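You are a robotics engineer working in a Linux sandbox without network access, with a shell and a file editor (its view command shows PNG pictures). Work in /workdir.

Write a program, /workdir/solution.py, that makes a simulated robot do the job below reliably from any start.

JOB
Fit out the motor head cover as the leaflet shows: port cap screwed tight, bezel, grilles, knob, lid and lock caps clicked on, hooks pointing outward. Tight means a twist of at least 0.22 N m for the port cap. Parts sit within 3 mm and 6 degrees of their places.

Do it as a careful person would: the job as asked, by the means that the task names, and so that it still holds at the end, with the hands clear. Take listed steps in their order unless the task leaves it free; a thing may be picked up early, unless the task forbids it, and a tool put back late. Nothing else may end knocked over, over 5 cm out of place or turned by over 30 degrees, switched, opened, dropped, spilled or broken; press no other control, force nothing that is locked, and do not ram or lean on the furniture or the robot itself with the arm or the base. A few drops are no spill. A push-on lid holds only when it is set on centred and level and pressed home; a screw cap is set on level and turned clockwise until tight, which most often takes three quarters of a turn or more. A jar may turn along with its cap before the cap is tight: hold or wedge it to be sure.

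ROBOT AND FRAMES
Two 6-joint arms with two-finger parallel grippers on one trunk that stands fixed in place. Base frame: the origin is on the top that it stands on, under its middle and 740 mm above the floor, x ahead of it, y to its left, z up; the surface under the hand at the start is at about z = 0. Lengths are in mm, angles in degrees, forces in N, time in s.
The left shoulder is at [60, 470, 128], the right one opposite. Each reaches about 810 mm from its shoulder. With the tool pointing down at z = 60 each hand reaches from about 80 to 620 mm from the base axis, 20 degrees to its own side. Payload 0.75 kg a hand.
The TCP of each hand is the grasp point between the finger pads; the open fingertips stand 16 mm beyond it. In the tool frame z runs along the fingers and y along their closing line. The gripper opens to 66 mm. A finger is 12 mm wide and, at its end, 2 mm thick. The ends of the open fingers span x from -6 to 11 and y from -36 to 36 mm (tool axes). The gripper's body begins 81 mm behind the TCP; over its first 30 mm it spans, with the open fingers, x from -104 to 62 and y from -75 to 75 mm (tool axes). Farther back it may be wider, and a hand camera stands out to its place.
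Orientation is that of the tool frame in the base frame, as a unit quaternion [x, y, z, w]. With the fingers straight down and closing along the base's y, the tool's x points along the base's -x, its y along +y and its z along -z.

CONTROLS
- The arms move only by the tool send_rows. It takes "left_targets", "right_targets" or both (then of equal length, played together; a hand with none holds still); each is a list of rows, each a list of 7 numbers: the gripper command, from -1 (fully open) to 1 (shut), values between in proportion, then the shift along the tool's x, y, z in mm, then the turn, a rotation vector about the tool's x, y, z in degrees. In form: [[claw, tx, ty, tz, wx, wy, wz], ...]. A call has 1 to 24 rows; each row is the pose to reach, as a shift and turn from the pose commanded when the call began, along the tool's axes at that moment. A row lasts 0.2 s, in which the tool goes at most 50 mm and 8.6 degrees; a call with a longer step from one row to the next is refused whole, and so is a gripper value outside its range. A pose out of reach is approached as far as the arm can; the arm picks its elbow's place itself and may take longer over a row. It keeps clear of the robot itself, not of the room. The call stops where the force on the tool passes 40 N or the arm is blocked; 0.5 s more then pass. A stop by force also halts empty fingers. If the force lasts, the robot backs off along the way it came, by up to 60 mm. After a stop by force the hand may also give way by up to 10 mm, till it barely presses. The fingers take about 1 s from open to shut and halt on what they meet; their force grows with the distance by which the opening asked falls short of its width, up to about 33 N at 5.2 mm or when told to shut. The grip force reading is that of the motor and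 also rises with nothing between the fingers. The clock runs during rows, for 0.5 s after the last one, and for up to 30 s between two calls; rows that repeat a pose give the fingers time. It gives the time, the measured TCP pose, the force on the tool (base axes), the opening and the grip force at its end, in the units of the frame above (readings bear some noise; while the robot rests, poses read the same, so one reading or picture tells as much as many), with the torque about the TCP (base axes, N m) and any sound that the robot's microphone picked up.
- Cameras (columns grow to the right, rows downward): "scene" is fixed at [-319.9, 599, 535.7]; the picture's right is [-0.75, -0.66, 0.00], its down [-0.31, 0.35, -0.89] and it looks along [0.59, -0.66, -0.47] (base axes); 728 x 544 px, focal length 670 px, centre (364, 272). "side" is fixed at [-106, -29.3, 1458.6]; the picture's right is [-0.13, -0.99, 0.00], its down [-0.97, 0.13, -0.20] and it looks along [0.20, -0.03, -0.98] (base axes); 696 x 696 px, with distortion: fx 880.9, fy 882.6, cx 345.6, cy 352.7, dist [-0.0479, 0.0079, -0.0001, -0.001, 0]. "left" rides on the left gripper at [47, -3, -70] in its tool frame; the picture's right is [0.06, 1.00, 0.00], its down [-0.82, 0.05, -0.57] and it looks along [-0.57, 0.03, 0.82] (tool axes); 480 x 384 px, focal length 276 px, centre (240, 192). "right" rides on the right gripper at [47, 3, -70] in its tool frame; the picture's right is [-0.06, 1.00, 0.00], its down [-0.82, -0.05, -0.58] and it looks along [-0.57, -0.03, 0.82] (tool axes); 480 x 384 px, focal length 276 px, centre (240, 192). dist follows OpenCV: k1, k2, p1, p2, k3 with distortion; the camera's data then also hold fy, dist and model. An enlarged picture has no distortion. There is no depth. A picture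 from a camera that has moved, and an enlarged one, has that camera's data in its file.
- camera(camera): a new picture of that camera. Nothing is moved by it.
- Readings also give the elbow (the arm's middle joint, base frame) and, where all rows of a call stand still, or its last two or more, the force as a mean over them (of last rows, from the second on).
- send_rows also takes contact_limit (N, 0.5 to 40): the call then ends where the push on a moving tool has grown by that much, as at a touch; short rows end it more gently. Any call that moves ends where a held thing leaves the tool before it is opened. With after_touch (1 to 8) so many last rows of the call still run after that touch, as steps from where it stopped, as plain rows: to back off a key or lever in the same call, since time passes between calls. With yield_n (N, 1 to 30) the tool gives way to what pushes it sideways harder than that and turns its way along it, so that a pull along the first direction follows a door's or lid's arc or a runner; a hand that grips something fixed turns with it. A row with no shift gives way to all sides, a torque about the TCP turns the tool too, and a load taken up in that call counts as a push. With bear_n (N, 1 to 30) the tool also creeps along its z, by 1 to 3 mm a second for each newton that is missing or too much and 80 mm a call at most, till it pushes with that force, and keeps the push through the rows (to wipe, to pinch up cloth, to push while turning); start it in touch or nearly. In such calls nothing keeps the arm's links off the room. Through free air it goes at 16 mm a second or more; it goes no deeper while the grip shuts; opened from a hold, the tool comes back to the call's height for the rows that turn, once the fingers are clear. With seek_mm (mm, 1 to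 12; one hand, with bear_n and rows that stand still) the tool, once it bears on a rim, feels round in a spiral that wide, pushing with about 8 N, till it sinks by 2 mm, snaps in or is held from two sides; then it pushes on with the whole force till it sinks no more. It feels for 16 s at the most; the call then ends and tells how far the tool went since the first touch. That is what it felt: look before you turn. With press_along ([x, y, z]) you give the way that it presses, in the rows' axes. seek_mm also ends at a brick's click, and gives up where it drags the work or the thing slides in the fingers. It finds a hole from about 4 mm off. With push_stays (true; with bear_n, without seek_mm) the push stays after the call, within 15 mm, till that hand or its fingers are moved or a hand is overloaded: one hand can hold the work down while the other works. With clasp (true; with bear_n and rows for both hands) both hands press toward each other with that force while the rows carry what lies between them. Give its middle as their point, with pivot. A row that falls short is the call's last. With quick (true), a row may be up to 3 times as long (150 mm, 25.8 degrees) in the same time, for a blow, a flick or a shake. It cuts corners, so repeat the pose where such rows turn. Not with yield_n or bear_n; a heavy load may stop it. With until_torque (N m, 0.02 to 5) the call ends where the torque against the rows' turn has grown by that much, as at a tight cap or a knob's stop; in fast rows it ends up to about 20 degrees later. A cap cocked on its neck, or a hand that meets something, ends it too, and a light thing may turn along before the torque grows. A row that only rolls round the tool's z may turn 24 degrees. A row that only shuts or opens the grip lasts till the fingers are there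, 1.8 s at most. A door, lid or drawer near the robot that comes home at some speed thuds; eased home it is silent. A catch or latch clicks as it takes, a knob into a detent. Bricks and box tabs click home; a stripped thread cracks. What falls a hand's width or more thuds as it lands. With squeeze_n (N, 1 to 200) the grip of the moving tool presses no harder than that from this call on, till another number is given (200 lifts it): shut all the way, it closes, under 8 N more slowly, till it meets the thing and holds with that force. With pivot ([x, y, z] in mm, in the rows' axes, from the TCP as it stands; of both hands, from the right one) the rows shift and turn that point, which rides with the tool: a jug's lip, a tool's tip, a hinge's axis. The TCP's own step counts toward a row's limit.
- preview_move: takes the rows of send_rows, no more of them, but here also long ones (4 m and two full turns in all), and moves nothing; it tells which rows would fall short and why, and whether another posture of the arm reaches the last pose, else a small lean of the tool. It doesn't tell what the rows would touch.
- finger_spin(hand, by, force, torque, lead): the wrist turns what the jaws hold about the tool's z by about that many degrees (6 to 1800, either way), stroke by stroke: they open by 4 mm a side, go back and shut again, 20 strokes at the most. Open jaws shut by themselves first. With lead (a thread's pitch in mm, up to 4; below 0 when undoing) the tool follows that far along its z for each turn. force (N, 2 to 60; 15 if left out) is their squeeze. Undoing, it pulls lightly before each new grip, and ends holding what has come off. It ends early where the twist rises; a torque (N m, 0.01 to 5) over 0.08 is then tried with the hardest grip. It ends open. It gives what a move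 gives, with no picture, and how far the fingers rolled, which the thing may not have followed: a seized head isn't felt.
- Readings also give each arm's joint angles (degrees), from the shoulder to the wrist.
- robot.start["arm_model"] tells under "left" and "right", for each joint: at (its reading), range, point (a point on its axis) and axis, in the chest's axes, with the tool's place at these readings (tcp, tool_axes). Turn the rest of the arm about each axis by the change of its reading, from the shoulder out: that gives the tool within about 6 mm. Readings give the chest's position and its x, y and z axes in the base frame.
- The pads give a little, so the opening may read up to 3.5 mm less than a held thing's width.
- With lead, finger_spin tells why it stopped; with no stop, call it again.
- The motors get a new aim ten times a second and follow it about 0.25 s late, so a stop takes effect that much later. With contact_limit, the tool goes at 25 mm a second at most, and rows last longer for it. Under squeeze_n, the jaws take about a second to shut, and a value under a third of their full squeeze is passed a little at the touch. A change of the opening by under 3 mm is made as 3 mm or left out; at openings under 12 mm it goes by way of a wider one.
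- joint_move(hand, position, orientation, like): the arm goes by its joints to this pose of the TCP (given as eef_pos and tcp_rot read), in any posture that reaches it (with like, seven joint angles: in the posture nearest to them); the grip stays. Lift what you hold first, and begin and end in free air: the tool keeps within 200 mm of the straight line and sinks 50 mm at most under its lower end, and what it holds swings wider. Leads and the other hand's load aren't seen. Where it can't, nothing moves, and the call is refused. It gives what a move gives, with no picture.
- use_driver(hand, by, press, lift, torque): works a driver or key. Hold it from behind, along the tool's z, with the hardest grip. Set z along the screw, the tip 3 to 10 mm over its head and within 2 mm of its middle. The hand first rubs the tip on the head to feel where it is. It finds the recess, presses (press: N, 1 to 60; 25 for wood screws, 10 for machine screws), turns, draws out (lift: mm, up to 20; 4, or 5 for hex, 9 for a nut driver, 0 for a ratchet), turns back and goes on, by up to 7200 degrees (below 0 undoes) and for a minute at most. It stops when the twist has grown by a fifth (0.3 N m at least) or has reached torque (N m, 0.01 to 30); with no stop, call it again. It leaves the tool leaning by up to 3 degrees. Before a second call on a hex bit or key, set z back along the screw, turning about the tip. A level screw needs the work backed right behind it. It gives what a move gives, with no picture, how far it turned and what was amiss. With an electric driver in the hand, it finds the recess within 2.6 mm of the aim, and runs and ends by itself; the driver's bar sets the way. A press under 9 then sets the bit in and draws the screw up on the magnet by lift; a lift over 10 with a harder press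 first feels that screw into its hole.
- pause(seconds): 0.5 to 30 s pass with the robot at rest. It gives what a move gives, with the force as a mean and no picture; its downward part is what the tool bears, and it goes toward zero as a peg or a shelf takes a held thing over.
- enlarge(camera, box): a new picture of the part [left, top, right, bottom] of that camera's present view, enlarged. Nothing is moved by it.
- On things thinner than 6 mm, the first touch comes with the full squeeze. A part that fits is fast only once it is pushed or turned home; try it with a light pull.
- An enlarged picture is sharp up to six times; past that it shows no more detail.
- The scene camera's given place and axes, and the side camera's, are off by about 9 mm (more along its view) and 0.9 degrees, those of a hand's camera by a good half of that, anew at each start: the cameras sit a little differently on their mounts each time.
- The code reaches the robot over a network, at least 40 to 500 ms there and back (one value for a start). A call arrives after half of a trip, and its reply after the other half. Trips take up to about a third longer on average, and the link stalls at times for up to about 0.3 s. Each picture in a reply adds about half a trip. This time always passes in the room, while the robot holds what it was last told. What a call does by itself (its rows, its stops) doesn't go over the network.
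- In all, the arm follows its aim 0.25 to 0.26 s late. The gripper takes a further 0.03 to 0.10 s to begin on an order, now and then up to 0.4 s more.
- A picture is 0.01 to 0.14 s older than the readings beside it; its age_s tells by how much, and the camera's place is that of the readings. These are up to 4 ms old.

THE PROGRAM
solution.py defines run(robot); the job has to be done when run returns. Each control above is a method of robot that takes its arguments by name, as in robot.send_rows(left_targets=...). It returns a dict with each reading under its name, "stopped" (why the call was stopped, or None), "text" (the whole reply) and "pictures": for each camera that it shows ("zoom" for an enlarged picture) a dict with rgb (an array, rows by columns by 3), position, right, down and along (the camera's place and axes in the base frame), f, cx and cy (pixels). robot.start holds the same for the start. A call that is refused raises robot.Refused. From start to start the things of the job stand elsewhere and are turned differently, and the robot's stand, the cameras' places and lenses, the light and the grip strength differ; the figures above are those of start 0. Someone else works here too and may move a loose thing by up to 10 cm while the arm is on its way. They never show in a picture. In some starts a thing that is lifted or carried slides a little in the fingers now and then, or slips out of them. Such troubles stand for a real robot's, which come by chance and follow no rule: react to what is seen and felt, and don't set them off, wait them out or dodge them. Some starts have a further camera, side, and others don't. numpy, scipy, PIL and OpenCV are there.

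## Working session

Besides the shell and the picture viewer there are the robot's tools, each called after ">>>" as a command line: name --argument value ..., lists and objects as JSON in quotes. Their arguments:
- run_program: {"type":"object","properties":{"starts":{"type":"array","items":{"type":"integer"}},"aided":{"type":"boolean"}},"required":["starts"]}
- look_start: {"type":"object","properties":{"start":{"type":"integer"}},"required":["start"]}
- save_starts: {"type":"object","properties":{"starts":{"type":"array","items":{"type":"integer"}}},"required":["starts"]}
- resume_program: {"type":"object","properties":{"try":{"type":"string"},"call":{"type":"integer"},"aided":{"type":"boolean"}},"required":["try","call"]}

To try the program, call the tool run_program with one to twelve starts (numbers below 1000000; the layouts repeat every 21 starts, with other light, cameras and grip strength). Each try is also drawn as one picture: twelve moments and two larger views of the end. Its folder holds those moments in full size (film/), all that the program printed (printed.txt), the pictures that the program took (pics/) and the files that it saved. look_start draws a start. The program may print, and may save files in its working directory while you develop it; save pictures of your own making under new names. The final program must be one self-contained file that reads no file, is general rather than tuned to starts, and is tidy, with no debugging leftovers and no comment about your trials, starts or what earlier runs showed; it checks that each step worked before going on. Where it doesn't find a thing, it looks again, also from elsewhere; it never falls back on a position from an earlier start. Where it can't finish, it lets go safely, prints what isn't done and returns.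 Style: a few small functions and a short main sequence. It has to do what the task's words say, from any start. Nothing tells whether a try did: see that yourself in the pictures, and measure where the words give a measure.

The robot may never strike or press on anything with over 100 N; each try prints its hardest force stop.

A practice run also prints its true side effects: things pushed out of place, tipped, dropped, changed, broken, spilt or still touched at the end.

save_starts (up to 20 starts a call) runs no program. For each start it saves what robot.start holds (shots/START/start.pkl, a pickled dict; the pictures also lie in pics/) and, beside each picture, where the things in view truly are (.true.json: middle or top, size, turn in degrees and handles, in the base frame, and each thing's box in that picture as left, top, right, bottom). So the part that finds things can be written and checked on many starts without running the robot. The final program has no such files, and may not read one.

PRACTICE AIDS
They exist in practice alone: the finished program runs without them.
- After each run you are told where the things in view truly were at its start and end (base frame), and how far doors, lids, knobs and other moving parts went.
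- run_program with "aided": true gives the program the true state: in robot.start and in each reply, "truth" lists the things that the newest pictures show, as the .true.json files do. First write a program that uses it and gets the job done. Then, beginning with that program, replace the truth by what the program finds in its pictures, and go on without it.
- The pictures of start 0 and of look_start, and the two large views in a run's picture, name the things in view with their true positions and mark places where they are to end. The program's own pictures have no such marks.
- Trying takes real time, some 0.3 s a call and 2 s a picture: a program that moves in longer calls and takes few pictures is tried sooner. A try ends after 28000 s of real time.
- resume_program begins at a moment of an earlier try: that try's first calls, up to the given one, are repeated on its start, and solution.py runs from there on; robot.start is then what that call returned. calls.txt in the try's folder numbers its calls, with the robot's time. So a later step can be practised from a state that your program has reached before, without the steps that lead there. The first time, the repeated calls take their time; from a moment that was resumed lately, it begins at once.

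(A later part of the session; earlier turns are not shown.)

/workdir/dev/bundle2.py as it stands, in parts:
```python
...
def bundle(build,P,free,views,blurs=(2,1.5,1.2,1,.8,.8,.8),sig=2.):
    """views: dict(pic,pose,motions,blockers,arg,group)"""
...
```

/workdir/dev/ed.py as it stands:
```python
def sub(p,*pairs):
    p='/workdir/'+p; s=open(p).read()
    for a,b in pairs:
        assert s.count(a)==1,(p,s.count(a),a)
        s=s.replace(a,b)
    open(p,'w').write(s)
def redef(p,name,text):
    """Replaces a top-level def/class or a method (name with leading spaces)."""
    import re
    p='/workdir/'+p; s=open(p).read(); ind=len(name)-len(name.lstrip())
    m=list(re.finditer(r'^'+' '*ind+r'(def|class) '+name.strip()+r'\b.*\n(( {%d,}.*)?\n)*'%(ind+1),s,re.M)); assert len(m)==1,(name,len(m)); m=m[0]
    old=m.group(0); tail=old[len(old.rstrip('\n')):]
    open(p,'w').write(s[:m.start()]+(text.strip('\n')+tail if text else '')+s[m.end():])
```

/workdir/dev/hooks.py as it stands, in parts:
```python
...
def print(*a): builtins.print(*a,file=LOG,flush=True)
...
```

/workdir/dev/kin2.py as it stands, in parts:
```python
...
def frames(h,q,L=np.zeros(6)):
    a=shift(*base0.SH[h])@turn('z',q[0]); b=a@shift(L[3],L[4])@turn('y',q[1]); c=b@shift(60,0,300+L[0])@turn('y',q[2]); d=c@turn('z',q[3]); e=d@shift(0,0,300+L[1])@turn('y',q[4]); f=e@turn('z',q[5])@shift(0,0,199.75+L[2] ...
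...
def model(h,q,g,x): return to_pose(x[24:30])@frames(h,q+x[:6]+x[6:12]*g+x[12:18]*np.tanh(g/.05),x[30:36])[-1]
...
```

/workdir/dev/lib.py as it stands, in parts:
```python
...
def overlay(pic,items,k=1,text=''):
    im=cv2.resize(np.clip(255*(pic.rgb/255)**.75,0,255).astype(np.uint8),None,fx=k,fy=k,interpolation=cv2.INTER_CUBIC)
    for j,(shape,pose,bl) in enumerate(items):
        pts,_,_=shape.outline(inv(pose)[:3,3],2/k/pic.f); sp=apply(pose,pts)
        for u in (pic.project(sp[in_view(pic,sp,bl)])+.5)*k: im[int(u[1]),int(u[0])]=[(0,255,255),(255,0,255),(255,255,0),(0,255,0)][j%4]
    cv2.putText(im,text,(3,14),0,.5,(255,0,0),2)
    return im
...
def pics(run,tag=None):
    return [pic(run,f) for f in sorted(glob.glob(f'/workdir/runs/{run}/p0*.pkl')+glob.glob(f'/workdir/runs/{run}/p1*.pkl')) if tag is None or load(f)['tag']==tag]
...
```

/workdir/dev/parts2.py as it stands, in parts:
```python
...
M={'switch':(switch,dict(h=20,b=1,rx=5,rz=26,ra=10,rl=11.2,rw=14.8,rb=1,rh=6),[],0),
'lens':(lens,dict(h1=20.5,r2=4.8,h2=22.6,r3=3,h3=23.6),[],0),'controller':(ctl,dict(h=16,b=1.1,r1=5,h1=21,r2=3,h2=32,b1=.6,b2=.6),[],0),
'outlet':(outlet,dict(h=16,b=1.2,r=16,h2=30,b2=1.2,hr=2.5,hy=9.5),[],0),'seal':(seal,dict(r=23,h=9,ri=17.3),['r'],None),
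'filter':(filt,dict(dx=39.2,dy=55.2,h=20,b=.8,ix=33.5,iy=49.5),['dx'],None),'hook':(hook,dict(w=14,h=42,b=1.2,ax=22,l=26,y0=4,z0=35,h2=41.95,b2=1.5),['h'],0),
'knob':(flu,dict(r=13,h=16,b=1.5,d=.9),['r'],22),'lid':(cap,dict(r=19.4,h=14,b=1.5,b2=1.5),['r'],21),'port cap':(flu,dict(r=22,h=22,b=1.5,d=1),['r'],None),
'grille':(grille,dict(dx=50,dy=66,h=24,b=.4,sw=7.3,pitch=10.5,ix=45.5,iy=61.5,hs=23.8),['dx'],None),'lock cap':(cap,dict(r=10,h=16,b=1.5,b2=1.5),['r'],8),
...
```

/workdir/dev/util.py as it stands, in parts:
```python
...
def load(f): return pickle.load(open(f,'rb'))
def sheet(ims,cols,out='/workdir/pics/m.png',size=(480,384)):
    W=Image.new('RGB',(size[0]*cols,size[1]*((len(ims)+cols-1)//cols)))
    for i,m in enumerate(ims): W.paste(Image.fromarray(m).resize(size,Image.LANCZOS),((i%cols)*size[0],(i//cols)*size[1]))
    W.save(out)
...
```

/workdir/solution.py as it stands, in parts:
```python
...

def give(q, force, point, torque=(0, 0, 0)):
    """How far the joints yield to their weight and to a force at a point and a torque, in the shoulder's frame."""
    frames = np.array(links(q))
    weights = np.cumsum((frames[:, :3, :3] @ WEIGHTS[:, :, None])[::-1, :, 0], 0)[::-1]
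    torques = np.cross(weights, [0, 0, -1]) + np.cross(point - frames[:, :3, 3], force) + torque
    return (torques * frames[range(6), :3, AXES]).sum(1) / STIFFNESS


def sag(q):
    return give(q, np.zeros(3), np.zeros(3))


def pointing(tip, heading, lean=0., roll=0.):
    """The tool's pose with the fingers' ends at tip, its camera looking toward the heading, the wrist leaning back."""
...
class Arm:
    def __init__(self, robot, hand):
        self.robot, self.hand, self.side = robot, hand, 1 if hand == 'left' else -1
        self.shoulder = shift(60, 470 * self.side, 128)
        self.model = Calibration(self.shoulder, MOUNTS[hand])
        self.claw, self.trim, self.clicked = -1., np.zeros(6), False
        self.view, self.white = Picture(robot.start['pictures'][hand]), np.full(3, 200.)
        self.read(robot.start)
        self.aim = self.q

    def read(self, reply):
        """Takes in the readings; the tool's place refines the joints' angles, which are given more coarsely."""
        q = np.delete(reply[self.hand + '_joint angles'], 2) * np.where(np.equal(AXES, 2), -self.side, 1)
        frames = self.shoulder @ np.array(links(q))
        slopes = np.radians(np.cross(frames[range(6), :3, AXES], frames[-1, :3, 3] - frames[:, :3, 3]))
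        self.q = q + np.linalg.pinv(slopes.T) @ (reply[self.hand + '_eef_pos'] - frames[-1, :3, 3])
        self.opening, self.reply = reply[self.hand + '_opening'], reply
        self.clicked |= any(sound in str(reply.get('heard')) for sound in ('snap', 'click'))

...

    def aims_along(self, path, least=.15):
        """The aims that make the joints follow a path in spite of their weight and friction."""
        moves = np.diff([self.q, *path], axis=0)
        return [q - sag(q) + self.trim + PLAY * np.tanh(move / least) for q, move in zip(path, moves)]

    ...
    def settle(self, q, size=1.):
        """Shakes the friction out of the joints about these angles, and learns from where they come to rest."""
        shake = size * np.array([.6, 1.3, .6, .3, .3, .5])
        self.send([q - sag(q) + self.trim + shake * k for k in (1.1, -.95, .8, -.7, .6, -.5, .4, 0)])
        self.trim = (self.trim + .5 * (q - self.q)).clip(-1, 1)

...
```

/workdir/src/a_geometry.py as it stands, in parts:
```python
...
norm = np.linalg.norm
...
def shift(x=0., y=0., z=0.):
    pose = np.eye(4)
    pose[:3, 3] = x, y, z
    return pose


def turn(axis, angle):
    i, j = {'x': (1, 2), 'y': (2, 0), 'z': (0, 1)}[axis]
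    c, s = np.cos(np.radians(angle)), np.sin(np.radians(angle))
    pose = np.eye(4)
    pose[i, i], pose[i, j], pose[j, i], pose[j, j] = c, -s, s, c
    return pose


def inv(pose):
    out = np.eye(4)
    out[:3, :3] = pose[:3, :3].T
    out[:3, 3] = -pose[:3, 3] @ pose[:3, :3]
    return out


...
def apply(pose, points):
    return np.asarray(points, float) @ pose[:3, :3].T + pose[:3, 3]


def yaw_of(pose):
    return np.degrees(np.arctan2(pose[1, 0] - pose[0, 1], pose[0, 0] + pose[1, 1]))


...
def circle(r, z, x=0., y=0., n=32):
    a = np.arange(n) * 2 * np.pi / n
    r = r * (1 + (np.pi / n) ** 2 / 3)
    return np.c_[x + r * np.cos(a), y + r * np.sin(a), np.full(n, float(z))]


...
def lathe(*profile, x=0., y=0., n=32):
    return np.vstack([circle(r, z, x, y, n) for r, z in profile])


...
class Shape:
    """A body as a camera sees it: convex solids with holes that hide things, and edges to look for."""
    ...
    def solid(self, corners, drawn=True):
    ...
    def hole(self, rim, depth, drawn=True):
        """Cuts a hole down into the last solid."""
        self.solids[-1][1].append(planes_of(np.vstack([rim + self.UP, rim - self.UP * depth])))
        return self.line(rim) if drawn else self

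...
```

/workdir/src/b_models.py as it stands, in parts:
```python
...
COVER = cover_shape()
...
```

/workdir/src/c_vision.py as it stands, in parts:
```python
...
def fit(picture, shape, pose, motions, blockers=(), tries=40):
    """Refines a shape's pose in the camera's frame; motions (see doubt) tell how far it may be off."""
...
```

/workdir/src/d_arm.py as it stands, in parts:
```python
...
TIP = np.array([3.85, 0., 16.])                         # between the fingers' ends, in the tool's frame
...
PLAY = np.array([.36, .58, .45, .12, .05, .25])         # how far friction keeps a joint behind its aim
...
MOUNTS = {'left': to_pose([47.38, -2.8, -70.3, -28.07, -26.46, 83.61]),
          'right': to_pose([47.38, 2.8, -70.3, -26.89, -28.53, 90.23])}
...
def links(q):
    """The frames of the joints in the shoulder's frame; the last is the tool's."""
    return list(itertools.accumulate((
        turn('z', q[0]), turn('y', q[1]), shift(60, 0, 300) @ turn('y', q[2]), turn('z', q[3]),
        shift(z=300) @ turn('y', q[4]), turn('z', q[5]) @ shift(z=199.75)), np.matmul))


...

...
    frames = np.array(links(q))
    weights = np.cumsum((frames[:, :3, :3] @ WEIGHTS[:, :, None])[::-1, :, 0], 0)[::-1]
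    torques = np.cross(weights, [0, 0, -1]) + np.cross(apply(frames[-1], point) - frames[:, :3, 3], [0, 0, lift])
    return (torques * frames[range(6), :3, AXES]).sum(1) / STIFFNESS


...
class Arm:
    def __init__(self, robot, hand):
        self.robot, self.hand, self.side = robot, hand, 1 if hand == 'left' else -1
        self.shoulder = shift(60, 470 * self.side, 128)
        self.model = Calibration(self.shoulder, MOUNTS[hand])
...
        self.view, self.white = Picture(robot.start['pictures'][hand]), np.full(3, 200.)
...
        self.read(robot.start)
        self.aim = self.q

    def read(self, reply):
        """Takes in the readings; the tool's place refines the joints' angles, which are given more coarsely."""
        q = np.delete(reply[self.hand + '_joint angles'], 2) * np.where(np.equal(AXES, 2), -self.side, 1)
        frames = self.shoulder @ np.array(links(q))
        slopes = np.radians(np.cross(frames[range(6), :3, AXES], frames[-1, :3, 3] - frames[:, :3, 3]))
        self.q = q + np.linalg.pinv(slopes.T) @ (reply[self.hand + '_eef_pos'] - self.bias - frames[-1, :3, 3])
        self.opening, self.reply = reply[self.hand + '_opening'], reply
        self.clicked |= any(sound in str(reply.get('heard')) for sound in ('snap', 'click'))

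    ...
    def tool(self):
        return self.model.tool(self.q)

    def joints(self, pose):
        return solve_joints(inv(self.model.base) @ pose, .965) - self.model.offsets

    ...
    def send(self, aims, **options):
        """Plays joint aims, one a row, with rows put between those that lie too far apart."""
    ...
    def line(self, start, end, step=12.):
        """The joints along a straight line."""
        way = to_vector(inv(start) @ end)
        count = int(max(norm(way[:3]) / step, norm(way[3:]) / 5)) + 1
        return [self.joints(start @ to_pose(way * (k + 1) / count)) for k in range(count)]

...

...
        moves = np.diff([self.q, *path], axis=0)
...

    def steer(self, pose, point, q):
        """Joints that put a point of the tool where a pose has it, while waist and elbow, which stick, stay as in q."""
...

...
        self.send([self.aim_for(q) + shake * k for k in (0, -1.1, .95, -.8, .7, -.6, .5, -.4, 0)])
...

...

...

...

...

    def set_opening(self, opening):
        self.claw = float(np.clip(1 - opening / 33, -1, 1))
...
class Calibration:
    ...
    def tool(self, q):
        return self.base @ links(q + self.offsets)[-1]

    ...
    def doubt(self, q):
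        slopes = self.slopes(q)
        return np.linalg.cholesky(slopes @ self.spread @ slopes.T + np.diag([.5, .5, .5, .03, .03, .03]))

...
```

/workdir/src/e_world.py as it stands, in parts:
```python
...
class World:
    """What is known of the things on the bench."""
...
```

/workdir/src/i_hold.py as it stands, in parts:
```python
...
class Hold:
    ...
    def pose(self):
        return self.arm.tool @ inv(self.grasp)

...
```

View /workdir/start0/pics/000_scene.png

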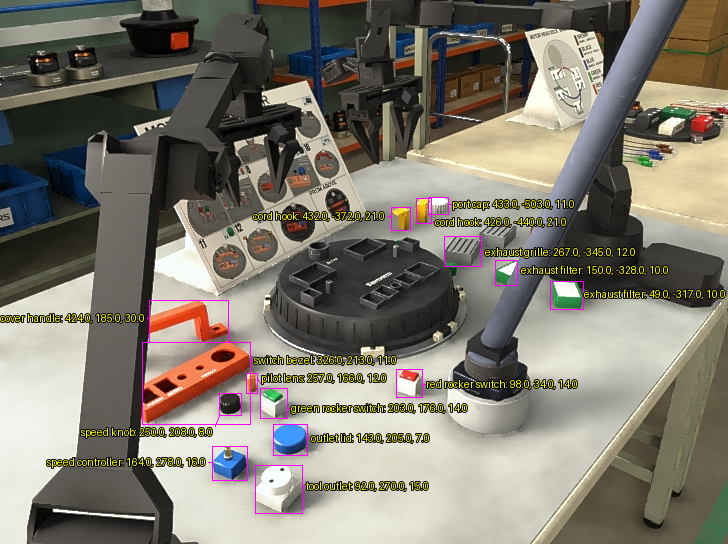

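```bash
cd /workdir/dev
cat > /tmp/e1.py <<'E'
from ed import *
P='src/d_arm.py'
redef(P,'    ease','''
    def poise(self, pose, point, height):
        """Comes to rest at a height over a pose by shaking the friction out of the joints, and learns from the miss."""
        q, shake = self.steer(shift(z=height) @ pose, point, self.joints(pose)), np.array([.6, 1.3, .6, .3, .3, .5])
        self.send([q - sag(q) + self.trim + shake * k for k in (0, -1.1, .95, -.8, .7, -.6, .5, -.4, 0)])
        self.trim = (self.trim + [.3, .25, .25, .15, .15, .3] * (q - self.q)).clip(-1, 1)

    def bear(self, path, force=0., point=TIP):
        """Takes short steps near where the joints stand, with a point of the tool bearing down; no force leaves it slack."""
        wanted = [(q + self.strain(q, force, point), sag(q)) for q in path]
        self.send([q - weight + self.trim + PLAY * np.tanh((q - self.q) / .08) for q, weight in wanted])

    def sink(self, pose, point, heights):
        """Comes down exactly from poise, through these heights over a pose."""
        self.bear([self.steer(shift(z=height) @ pose, point, self.q) for height in heights])

    def rise(self, height, step=12.):
        self.follow(self.line(self.tool, shift(z=height) @ self.tool, step))
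''')
for n in('settle','push','rub'): redef(P,'    '+n,'')
redef(P,'    strain','''
    def strain(self, q, force, point):
        """How far beyond these joint angles to aim so that a point of the tool bears down with a force."""
        return sag(q) - give(q, force * Shape.UP, apply(links(q + self.model.offsets)[-1], point))
''')
sub(P,('''        self.read(robot.start)
''','''        self.bias = robot.start[hand + '_eef_pos'] - (self.view.pose @ inv(MOUNTS[hand]))[:3, 3]
        self.read(robot.start)
'''),("(reply[self.hand + '_eef_pos'] - frames","(reply[self.hand + '_eef_pos'] - self.bias - frames"),
("self.claw, self.trim, self.clicked = -1., np.zeros(6), False","self.claw, self.trim, self.clicked, self.hold, self.mishaps = -1., np.zeros(6), False, None, []"),
('''def give(q, force, point, torque=(0, 0, 0)):
    """How far the joints yield to their weight and to a force at a point and a torque, in the shoulder's frame."""''','''def give(q, lift=0., point=TIP):
    """How far the joints yield to their weight and to a force that lifts a point of the tool."""'''),
("np.cross(point - frames[:, :3, 3], force) + torque","np.cross(apply(frames[-1], point) - frames[:, :3, 3], [0, 0, lift])"),
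('''def sag(q):
    return give(q, np.zeros(3), np.zeros(3))


''',''))
redef(P,'    strain','''
    def aim_for(self, q, force=0., point=TIP):
        """The aim that holds the joints at these angles, with a point of the tool bearing down, but for friction."""
        return q - give(q + self.model.offsets, force, point) + self.trim
''')
redef(P,'    aims_along','')
redef(P,'    follow','''
    def follow(self, path, force=0., point=TIP, **options):
        """Makes the joints follow a path in spite of their weight and friction."""
        moves = np.diff([self.q, *path], axis=0)
        self.send([self.aim_for(q, force, point) + PLAY * np.tanh(move / .15) for q, move in zip(path, moves)], **options)
''')
sub(P,("[q - sag(q) + self.trim + shake","[self.aim_for(q) + shake"),
('''        wanted = [(q + self.strain(q, force, point), sag(q)) for q in path]
        self.send([q - weight + self.trim + PLAY * np.tanh((q - self.q) / .08) for q, weight in wanted])''',
'''        aims = [self.aim_for(q, force, point) for q in path]
        self.send([aim + PLAY * np.tanh((aim - self.aim_for(self.q)) / .08) for aim in aims])'''))
E
PYTHONPATH=. python3 /tmp/e1.py; grep -n "sag\|aims_along" ../src/*.py; cat t19.py; cat parts2.py | head -60
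```

```text
from lib import *
import collections
D=collections.defaultdict(lambda:collections.defaultdict(list))
for R in sorted(glob.glob(f'/workdir/runs/{sys.argv[1]}*')):
    R=R.split('/')[-1]; last=None
    for f in sorted(glob.glob(f'/workdir/runs/{R}/p[0-9]*.pkl')):
        tag=load(f)['tag']; n=n+1 if tag==last else 0; last=tag
        if tag[:4] not in('pick','seat') or n>2: continue
        p=pic(R,f); k=KN[tag[5:]]; c=[T for nm,T,_ in p.things if nm==k.name]
        if not c: continue
        W=min(c,key=lambda T:norm(T[:2,3]-(p.pose@inv(p.mount))[:2,3])); bl=[p.fingers,(COVER,inv(p.pose),0)]+[(KN[nm].shape,inv(p.pose)@T,0) for nm,T,_ in p.things if T is not W]
        F=fit(p,k.shape,inv(p.pose)@W,doubt([2,2,2.5,.2,.2,4]),bl,60); T=p.pose@F.pose
        if F.score>.3: D[k.name][tag[0]+str(n)].append([F.score,*(T[:3,3]-W[:3,3])] if tag[0]=='s' else [F.score,T[2,3]])
for k,v in D.items(): print('%-12s'%k,*[f'{t}{np.median(x,0)}({np.median(np.abs(np.array(x)[:,-1]-np.median(x,0)[-1])):.1f})' for t,x in v.items() if len(x)>2])
from bundle2 import *
def switch(P,a=None):
    S=Shape().solid(box(28,20,0,P['h'],P['b']))
    for s in(1,-1): S.solid(apply(shift(s*P['rx'],0,P['rz'])@turn('y',-s*P['ra']),box(P['rl'],P['rw'],-P['rh'],0,P['rb'])))
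    return S
def lens(P,a=None): return Shape().solid(lathe((6,0),(6,P['h1']),(P['r2'],P['h2']),(P['r3'],P['h3']),(.05,24)))
def ctl(P,a=None): return Shape().solid(box(28,26,0,P['h'],P['b'])).solid(peg(P['r1'],P['h'],P['h1'],P['b1'],n=20)).solid(peg(P['r2'],P['h1'],P['h2'],P['b2'],n=20))
def outlet(P,a=None): return Shape().solid(box(36,36,0,P['h'],P['b'])).solid(peg(P['r'],P['h'],P['h2'],P['b2'])).line(circle(P['hr'],P['h2'],0,P['hy'],12)).line(circle(P['hr'],P['h2'],0,-P['hy'],12))
def cap(P,a=None): return Shape().solid(lathe((P['r'],0),(P['r'],P['h']-P['b']),(P['r']-P['b2'],P['h'])))
def flu(P,a=None): return fluted(P['r'],P['h'],P['b'],P['d'])
def seal(P,a=None): return Shape().solid(lathe((P['r'],0),(P['r'],P['h']))).hole(circle(P['ri'],P['h']),12).line(circle(P['ri']-.15,0))
def filt(P,a=None): return Shape().solid(box(P['dx'],P['dy'],0,P['h'],P['b'])).line(rect(P['ix'],P['iy'],P['h']))
def hook(P,a=None): return Shape().solid(box(22,P['w'],0,P['h'],P['b'])).solid(box(P['ax'],P['l']-P['y0'],P['z0'],P['h2'],P['b2'],0,-(P['l']+P['y0'])/2))
def grille(P,a=None):
    S=Shape().solid(box(P['dx'],P['dy'],0,P['h'],P['b']))
    for k in(-1.5,-.5,.5,1.5): S.line(rect(P['sw'],P['iy'],P['hs'],k*P['pitch']))
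    for s in(1,-1): S.add_edges(np.array([[s*P['ix']/2,-P['iy']/2,P['h']]]),np.array([[s*P['ix']/2,P['iy']/2,P['h']]]),S.UP,S.UP)
    return S.hole(rect(47,63,P['h']),3,False)
def bezel(P,a=None):
    S=Shape().solid(box(P['dx'],P['dy'],0,P['h'],P['b'],0,P['o'])); h=P['h']
    for y in(63,35): S.hole(rect(P['sx'],P['sy'],h,0,y),25)
    return S.hole(circle(P['r1'],h,0,11,20),25).hole(circle(P['r2'],h,0,-17,20),25).hole(circle(P['r3'],h,0,-55),25)
def handle(P,a=None):
    S=Shape().solid(box(P['bx'],P['by'],P['z0'],P['h'],P['b']))
    for s in(1,-1):
        S.solid(box(P['ux'],P['uy'],2,P['z0']+4,P['b2'],0,s*P['uc'])).solid(box(P['fx'],P['fy'],0,P['fh'],.3,0,s*(P['e']-P['fy']/2))).hole(circle(P['r'],P['fh'],0,s*80,20),12)
    return S
M={'switch':(switch,dict(h=20,b=1,rx=5,rz=26,ra=10,rl=11.2,rw=14.8,rb=1,rh=6),[],0),
'lens':(lens,dict(h1=20.5,r2=4.8,h2=22.6,r3=3,h3=23.6),[],0),'controller':(ctl,dict(h=16,b=1.1,r1=5,h1=21,r2=3,h2=32,b1=.6,b2=.6),[],0),
'outlet':(outlet,dict(h=16,b=1.2,r=16,h2=30,b2=1.2,hr=2.5,hy=9.5),[],0),'seal':(seal,dict(r=23,h=9,ri=17.3),['r'],None),
'filter':(filt,dict(dx=39.2,dy=55.2,h=20,b=.8,ix=33.5,iy=49.5),['dx'],None),'hook':(hook,dict(w=14,h=42,b=1.2,ax=22,l=26,y0=4,z0=35,h2=41.95,b2=1.5),['h'],0),
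'knob':(flu,dict(r=13,h=16,b=1.5,d=.9),['r'],22),'lid':(cap,dict(r=19.4,h=14,b=1.5,b2=1.5),['r'],21),'port cap':(flu,dict(r=22,h=22,b=1.5,d=1),['r'],None),
'grille':(grille,dict(dx=50,dy=66,h=24,b=.4,sw=7.3,pitch=10.5,ix=45.5,iy=61.5,hs=23.8),['dx'],None),'lock cap':(cap,dict(r=10,h=16,b=1.5,b2=1.5),['r'],8),
'bezel':(bezel,dict(dx=50,dy=162,h=21,b=.4,o=0,sx=28.8,sy=20.8,r1=6.4,r2=5.4,r3=16.4),[],0),
'handle':(handle,dict(bx=23.6,by=131.6,z0=42.3,h=60,b=3.6,ux=20,uy=14,uc=58.6,b2=1.5,fx=24,fy=28,fh=8,r=5.2,e=93),[],0)}
if __name__=='__main__':
  ALL=[p for R in('012_start6','012_start12') for p in pics(R) if p.tag!='survey']; ims=[]
  for k in sys.argv[2:]:
    b,P,fixed,z=M[k]; S=b(P); views=[]; last=None; n=0
    for p in ALL:
        n=n+1 if p.tag==last else 0; last=p.tag
        if not p.tag.endswith(k) or not any(nm==p.tag[5:] for nm,_,_ in p.things): continue
        if k=='seal' and p.tag[:4]!='pick' or p.tag[:4]=='hand' and n>2: continue
        W=min((T for nm,T,_ in p.things if nm==p.tag[5:]),key=lambda T:norm(T[:2,3]-(p.pose@inv(p.mount))[:2,3])).copy()
        bl=[p.fingers]+[(KN[nm].shape,inv(p.pose)@T,.5) for nm,T,ft in p.things if ft and nm!=p.tag[5:] and nm in('handle',)]+[(COVER,inv(p.pose),0)]
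        yw=5 if b is flu else 1
        if p.tag[:4]=='seat':
            if z is None or p.run!='012_start6' and k not in('switch','lens','outlet'): continue
            W[2,3]=55+z; mo=doubt([.5,.5,.3,.15,.15,yw])
        elif p.tag[:4]=='pick' or n==0: W=shift(*W[:2,3],-.7)@turn('z',yaw_of(W)); t=.15 if p.tag[:4]=='pick' else .5; mo=doubt([2,2,.8,t,t,yw+1])
        else: W=p.pose@prev; mo=doubt([1.5,1.5,1.5,1,1,1])
        f=fit(p,S,inv(p.pose)@W,mo,bl,150); prev=f.pose
        if f.count>40: views.append(dict(pic=p,pose=f.pose,motions=mo,blockers=bl,W=W,scale=max(1,p.f/500),most=300))
    print(k,len(views),end=' '); P=bundle(b,P,[x for x in P if x not in fixed],views,blurs=(3,2.5,2,2,1.5,1.5,1,1,.8,.8))
    print('    z',*['%s%.1f'%(v['pic'].tag[0],(v['pic'].pose@v['pose'])[2,3]-v['W'][2,3]) for v in views][:9])
    v=[v for v in views if v['pic'].tag[:4]=='hand' or k=='seal'][0]; ims.append(overlay(v['pic'],[(b(P),v['pose'],v['blockers'])],1))
  sheet(ims,4,sys.argv[1])
```

```bash
cd /workdir/dev && cat bundle2.py | head -40; cat > parts3.py <<'E'
from parts2 import *
def lens(P,a=None): return Shape().solid(lathe((P['r'],0),(P['r'],P['h']-P['b']),(P['r']-P['b2'],P['h'])))
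def seal(P,a=None): return Shape().solid(lathe((P['r'],0),(P['r'],P['h']))).hole(circle(P['ri'],P['h']),12)
M['lens']=(lens,dict(r=6,h=24,b=1.5,b2=1.5),['h'],0); M['seal']=(seal,dict(r=23,h=9,ri=17.4),[],None)
M['lock cap']=(cap,dict(r=10,h=18,b=1.6,b2=1.6),[],8)
if __name__=='__main__':
  ims=[]
  for k in sys.argv[2:]:
    b,P,fixed,z=M[k]; S=b(P); views=[]
    for R in sorted(glob.glob(f'/workdir/runs/{sys.argv[1]}*')):
      R=R.split('/')[-1]
      for tag,cnt in(('pick',3),('hand',1)):
       for n,p in enumerate(pics(R,tag+' '+k)[:cnt]):
        W=min((T for nm,T,_ in p.things if nm==k),key=lambda T:norm(T[:2,3]-(p.pose@inv(p.mount))[:2,3])).copy()
        bl=[p.fingers,(COVER,inv(p.pose),0)]
        if tag=='pick': W=shift(*W[:2,3],0)@turn('z',yaw_of(W)); t=.15 if n<2 else .5; mo=doubt([2,2,.5,t,t,2])
        else: mo=doubt([1.5,1.5,2,1,1,1])
        f=fit(p,S,inv(p.pose)@W,mo,bl,150)
        if f.count>40 and f.score>.25: views.append(dict(pic=p,pose=f.pose,motions=mo,blockers=bl,W=W,scale=max(1,p.f/500),most=300))
    print(k,len(views),end=' '); P=bundle(b,P,[x for x in P if x not in fixed],views,blurs=(3,2.5,2,2,1.5,1.5,1,1,.8,.8))
    print('    z',*['%s%.1f'%(v['pic'].tag[0],(v['pic'].pose@v['pose'])[2,3]-v['W'][2,3]) for v in views][:16])
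    for v in views[1:4:2]: ims.append(overlay(v['pic'],[(b(P),v['pose'],v['blockers'])],1))
  sheet(ims,4,size=(400,320))
E
time python3 parts3.py 015 lens seal hook 'lock cap'
```

```text
from lib import *
def nearest_disp(shape,pts,along,widths):
    a,b=shape.edges[:,:3],shape.edges[:,3:6]; d=b-a; L=norm(d,axis=1); u=d/L[:,None]
    t=np.clip(pts@u.T-(a*u).sum(1),-.05,L+.05); c=a[None]+t[...,None]*u[None]-pts[:,None]
    cost=norm(c,axis=2)+3*(1-np.abs(along@u.T))+np.abs(widths[:,None]-shape.edges[:,13]); k=cost.argmin(1)
    return c[np.arange(len(pts)),k]
def samples(pic,shape,pose,blockers,most=700):
    pts,al,w=shape.outline(inv(pose)[:3,3],2.5/pic.f); s=np.nonzero(in_view(pic,apply(pose,pts),blockers))[0]; s=s[::len(s)//most+1]
    pts,al,w=pts[s],al[s],w[s]; sp=apply(pose,pts); ac=np.cross(sp,al@pose[:3,:3].T); ac/=norm(ac[:,:2],axis=1)[:,None]
    pull=ac@pose[:3,:3]*(pic.f/sp[:,2:]); return pts,al,w,pic.project(sp),ac[:,:2],pull,np.c_[pull,np.radians(np.cross(pts,pull))]
def bundle(build,P,free,views,blurs=(2,1.5,1.2,1,.8,.8,.8),sig=2.):
    """views: dict(pic,pose,motions,blockers,arg,group)"""
    P=dict(P); P0=dict(P); groups=sorted({v.get('group',i) for i,v in enumerate(views)},key=str); n=len(free); Z={g:None for g in groups}
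    for blur in blurs:
        cache={}; N=n+6*len(groups); H=np.zeros((N,N)); g=np.zeros(N)
        for i,v in enumerate(views):
            arg=v.get('arg')
            if arg not in cache: cache[arg]=[build(P,arg)]+[build({**P,k:P[k]+.02},arg) for k in free]
            S=cache[arg]; pts,al,w,px,nn,pull,J=samples(v['pic'],S[0],v['pose'],v.get('blockers',()),v.get('most',500))
            if len(pts)<10: continue
            b=blur*v.get('scale',1)
            off,st=v['pic'].edges_near(px,nn,w*norm(pull,axis=1),int(3*b)+3)
            be=st*np.exp(-.5*(off/b)**2); tot=be.sum(1)+1e-9; r=(be*off).sum(1)/tot; wt=tot/(tot+.25)/b**2; v['score']=be.max(1).mean(); v['rms']=np.sqrt((wt*r*r).sum()/wt.sum())
            Jp=np.array([(np.clip(nearest_disp(s,pts,al,w)/.02,-3,3)*pull).sum(1) for s in S[1:]]).reshape(n,len(pts)).T
            k=groups.index(v.get('group',i)); A=np.c_[Jp,J@v['motions']]; ix=np.r_[np.arange(n),n+6*k+np.arange(6)]
            H[np.ix_(ix,ix)]+=(A.T*wt)@A; g[ix]+=(A.T*wt)@r
        z=np.concatenate([[(P[k]-P0[k])/sig**2 for k in free]]+[np.zeros(6) if Z[q] is None else Z[q] for q in groups])
        H+=np.diag([1/sig**2]*n+[1]*(N-n)); d=np.linalg.solve(H,g-z)
        for j,k in enumerate(free): P[k]+=d[j]
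        for k,q in enumerate(groups): Z[q]=d[n+6*k:n+6*k+6]+(0 if Z[q] is None else Z[q])
        for i,v in enumerate(views): k=groups.index(v.get('group',i)); v['pose']=v['pose']@screw(v['motions']@d[n+6*k:n+6*k+6])
    sd=np.sqrt(np.diag(np.linalg.inv(H)))[:n]
    print(', '.join(f'{k}={P[k]:.2f}({s:.2f})' for k,s in zip(free,sd)),'| score %.2f rms %.2f'%(np.mean([v.get('score',0) for v in views]),np.mean([v.get('rms',0) for v in views])))
    return P
lens 24 r=6.01(0.01), b=1.58(0.02), b2=0.78(0.01) | score 0.61 rms 0.53
    z p-0.8 p-1.2 p-1.0 h-2.4 p-1.3 p-0.4 p0.3 h-1.7 p-0.9 p0.3 p0.6 h-3.3 p-1.6 p0.1 p0.4 h-1.8Traceback (most recent call last):
  File "/workdir/dev/parts3.py", line 14, in <module>
    W=min((T for nm,T,_ in p.things if nm==k),key=lambda T:norm(T[:2,3]-(p.pose@inv(p.mount))[:2,3])).copy()
      ~~~^^^^^^^^^^^^^^^^^^^^^^^^^^^^^^^^^^^^^^^^^^^^^^^^^^^^^^^^^^^^^^^^^^^^^^^^^^^^^^^^^^^^^^^^^^^^
ValueError: min() iterable argument is empty

real	0m2.740s
user	0m2.591s
sys	0m0.287s
```

```bash
cd /workdir/dev && sed -i 's/^        W=min((T for nm/        if not any(nm==k for nm,_,_ in p.things): continue\n        W=min((T for nm/' parts3.py && time python3 parts3.py 015 lens seal hook 'lock cap'
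```

```text
lens 24 r=6.01(0.01), b=1.58(0.02), b2=0.78(0.01) | score 0.61 rms 0.53
    z p-0.8 p-1.2 p-1.0 h-2.4 p-1.3 p-0.4 p0.3 h-1.7 p-0.9 p0.3 p0.6 h-3.3 p-1.6 p0.1 p0.4 h-1.8
seal 19 r=23.23(0.03), h=7.83(0.04), ri=17.52(0.02) | score 0.73 rms 0.46
    z p-0.3 p-0.0 p0.3 h0.7 p-1.6 p-0.8 p-0.6 h0.8 p-1.6 p-1.5 p-1.2 p-2.2 p-1.1 p-1.2 h0.7 p-2.0
hook 24 w=14.02(0.03), b=1.27(0.01), ax=21.87(0.04), l=26.28(0.08), y0=3.75(0.07), z0=35.00(2.00), h2=42.00(0.06), b2=1.92(0.02) | score 0.49 rms 0.52
    z p-0.3 p-0.2 p-0.0 h0.6 p-1.4 p-0.6 p0.0 h0.5 p-1.1 p-0.6 p0.2 h-0.1 p-1.4 p-0.6 p-0.4 h-3.0
lock cap 24 r=9.93(0.01), h=18.16(0.04), b=1.65(0.02), b2=1.40(0.01) | score 0.62 rms 0.47
    z p-0.1 p0.5 p0.6 h-0.6 p-0.2 p0.4 p0.4 h0.4 p0.4 p0.3 p0.2 h-0.0 p-0.7 p0.0 p0.1 h0.5
real	0m11.078s
user	0m11.249s
sys	0m0.324s
```

View /workdir/pics/m.png

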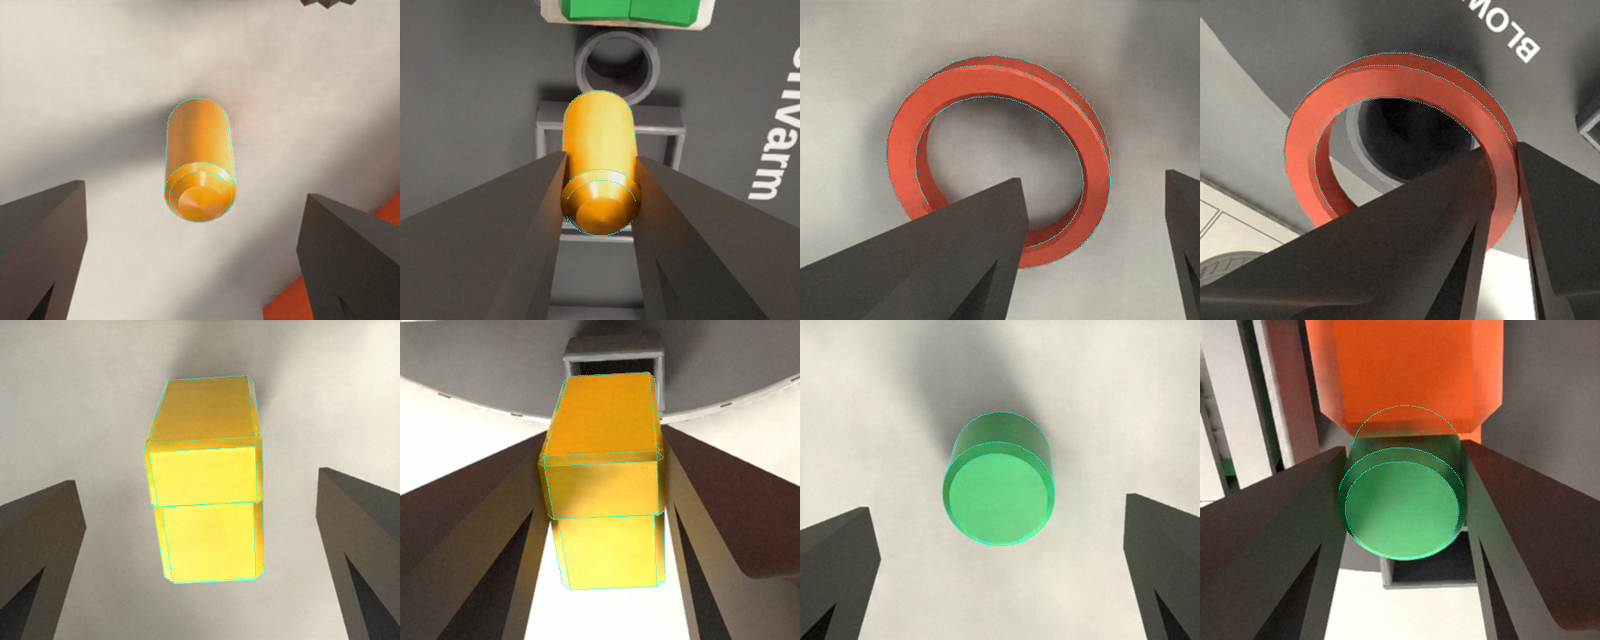

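```bash
cd /workdir/dev && sed -i "s/dict(r=6,h=24,b=1.5,b2=1.5),\['h'\]/dict(r=6,h=24,b=2.6,b2=2.2),['r']/; s/dict(r=23,h=9,ri=17.4),\[\]/dict(r=23,h=8,ri=17.4),['r']/" parts3.py && python3 parts3.py 015 lens seal; python3 - <<'E'
import json
for t in json.load(open('/workdir/shots/1/pics/000_scene.true.json'))['things']:
    if 'seal' in t['name'] or 'lens' in t['name'] or 'port' in t['name']: print(t)
E
```

```text
lens 24 h=24.56(0.06), b=3.01(0.02), b2=2.39(0.01) | score 0.69 rms 0.37
    z p0.1 p1.1 p1.4 h-0.1 p-0.8 p0.9 p1.7 h-0.1 p-0.2 p1.6 p2.3 h-1.7 p-0.9 p1.2 p1.8 h-0.3
seal 19 h=7.75(0.04), ri=17.35(0.01) | score 0.73 rms 0.46
    z p1.0 p1.0 p1.1 h1.6 p-0.3 p0.2 p0.3 h1.6 p-0.4 p-0.3 p0.1 p-0.8 p0.0 p-0.1 h1.8 p-0.7
{'name': 'pilot lens', 'centre': [283.0, 180.0, 12.0], 'size': [12.0, 12.0, 24.0], 'yaw': -83.0, 'tilt': 0, 'foot_top_z': [0.0, 24.0], 'box': [383, 203, 390, 217]}
{'name': 'port seal', 'centre': [231.0, -379.0, 5.0], 'size': [46.0, 46.0, 9.0], 'yaw': -112.0, 'tilt': 0, 'foot_top_z': [0.0, 9.0], 'box': [363, 421, 403, 456]}
{'name': 'port cap', 'centre': [446.0, -450.0, 11.0], 'size': [44.0, 44.0, 22.0], 'yaw': -111.0, 'tilt': 0, 'foot_top_z': [0.0, 22.0], 'box': [569, 451, 616, 497]}
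```

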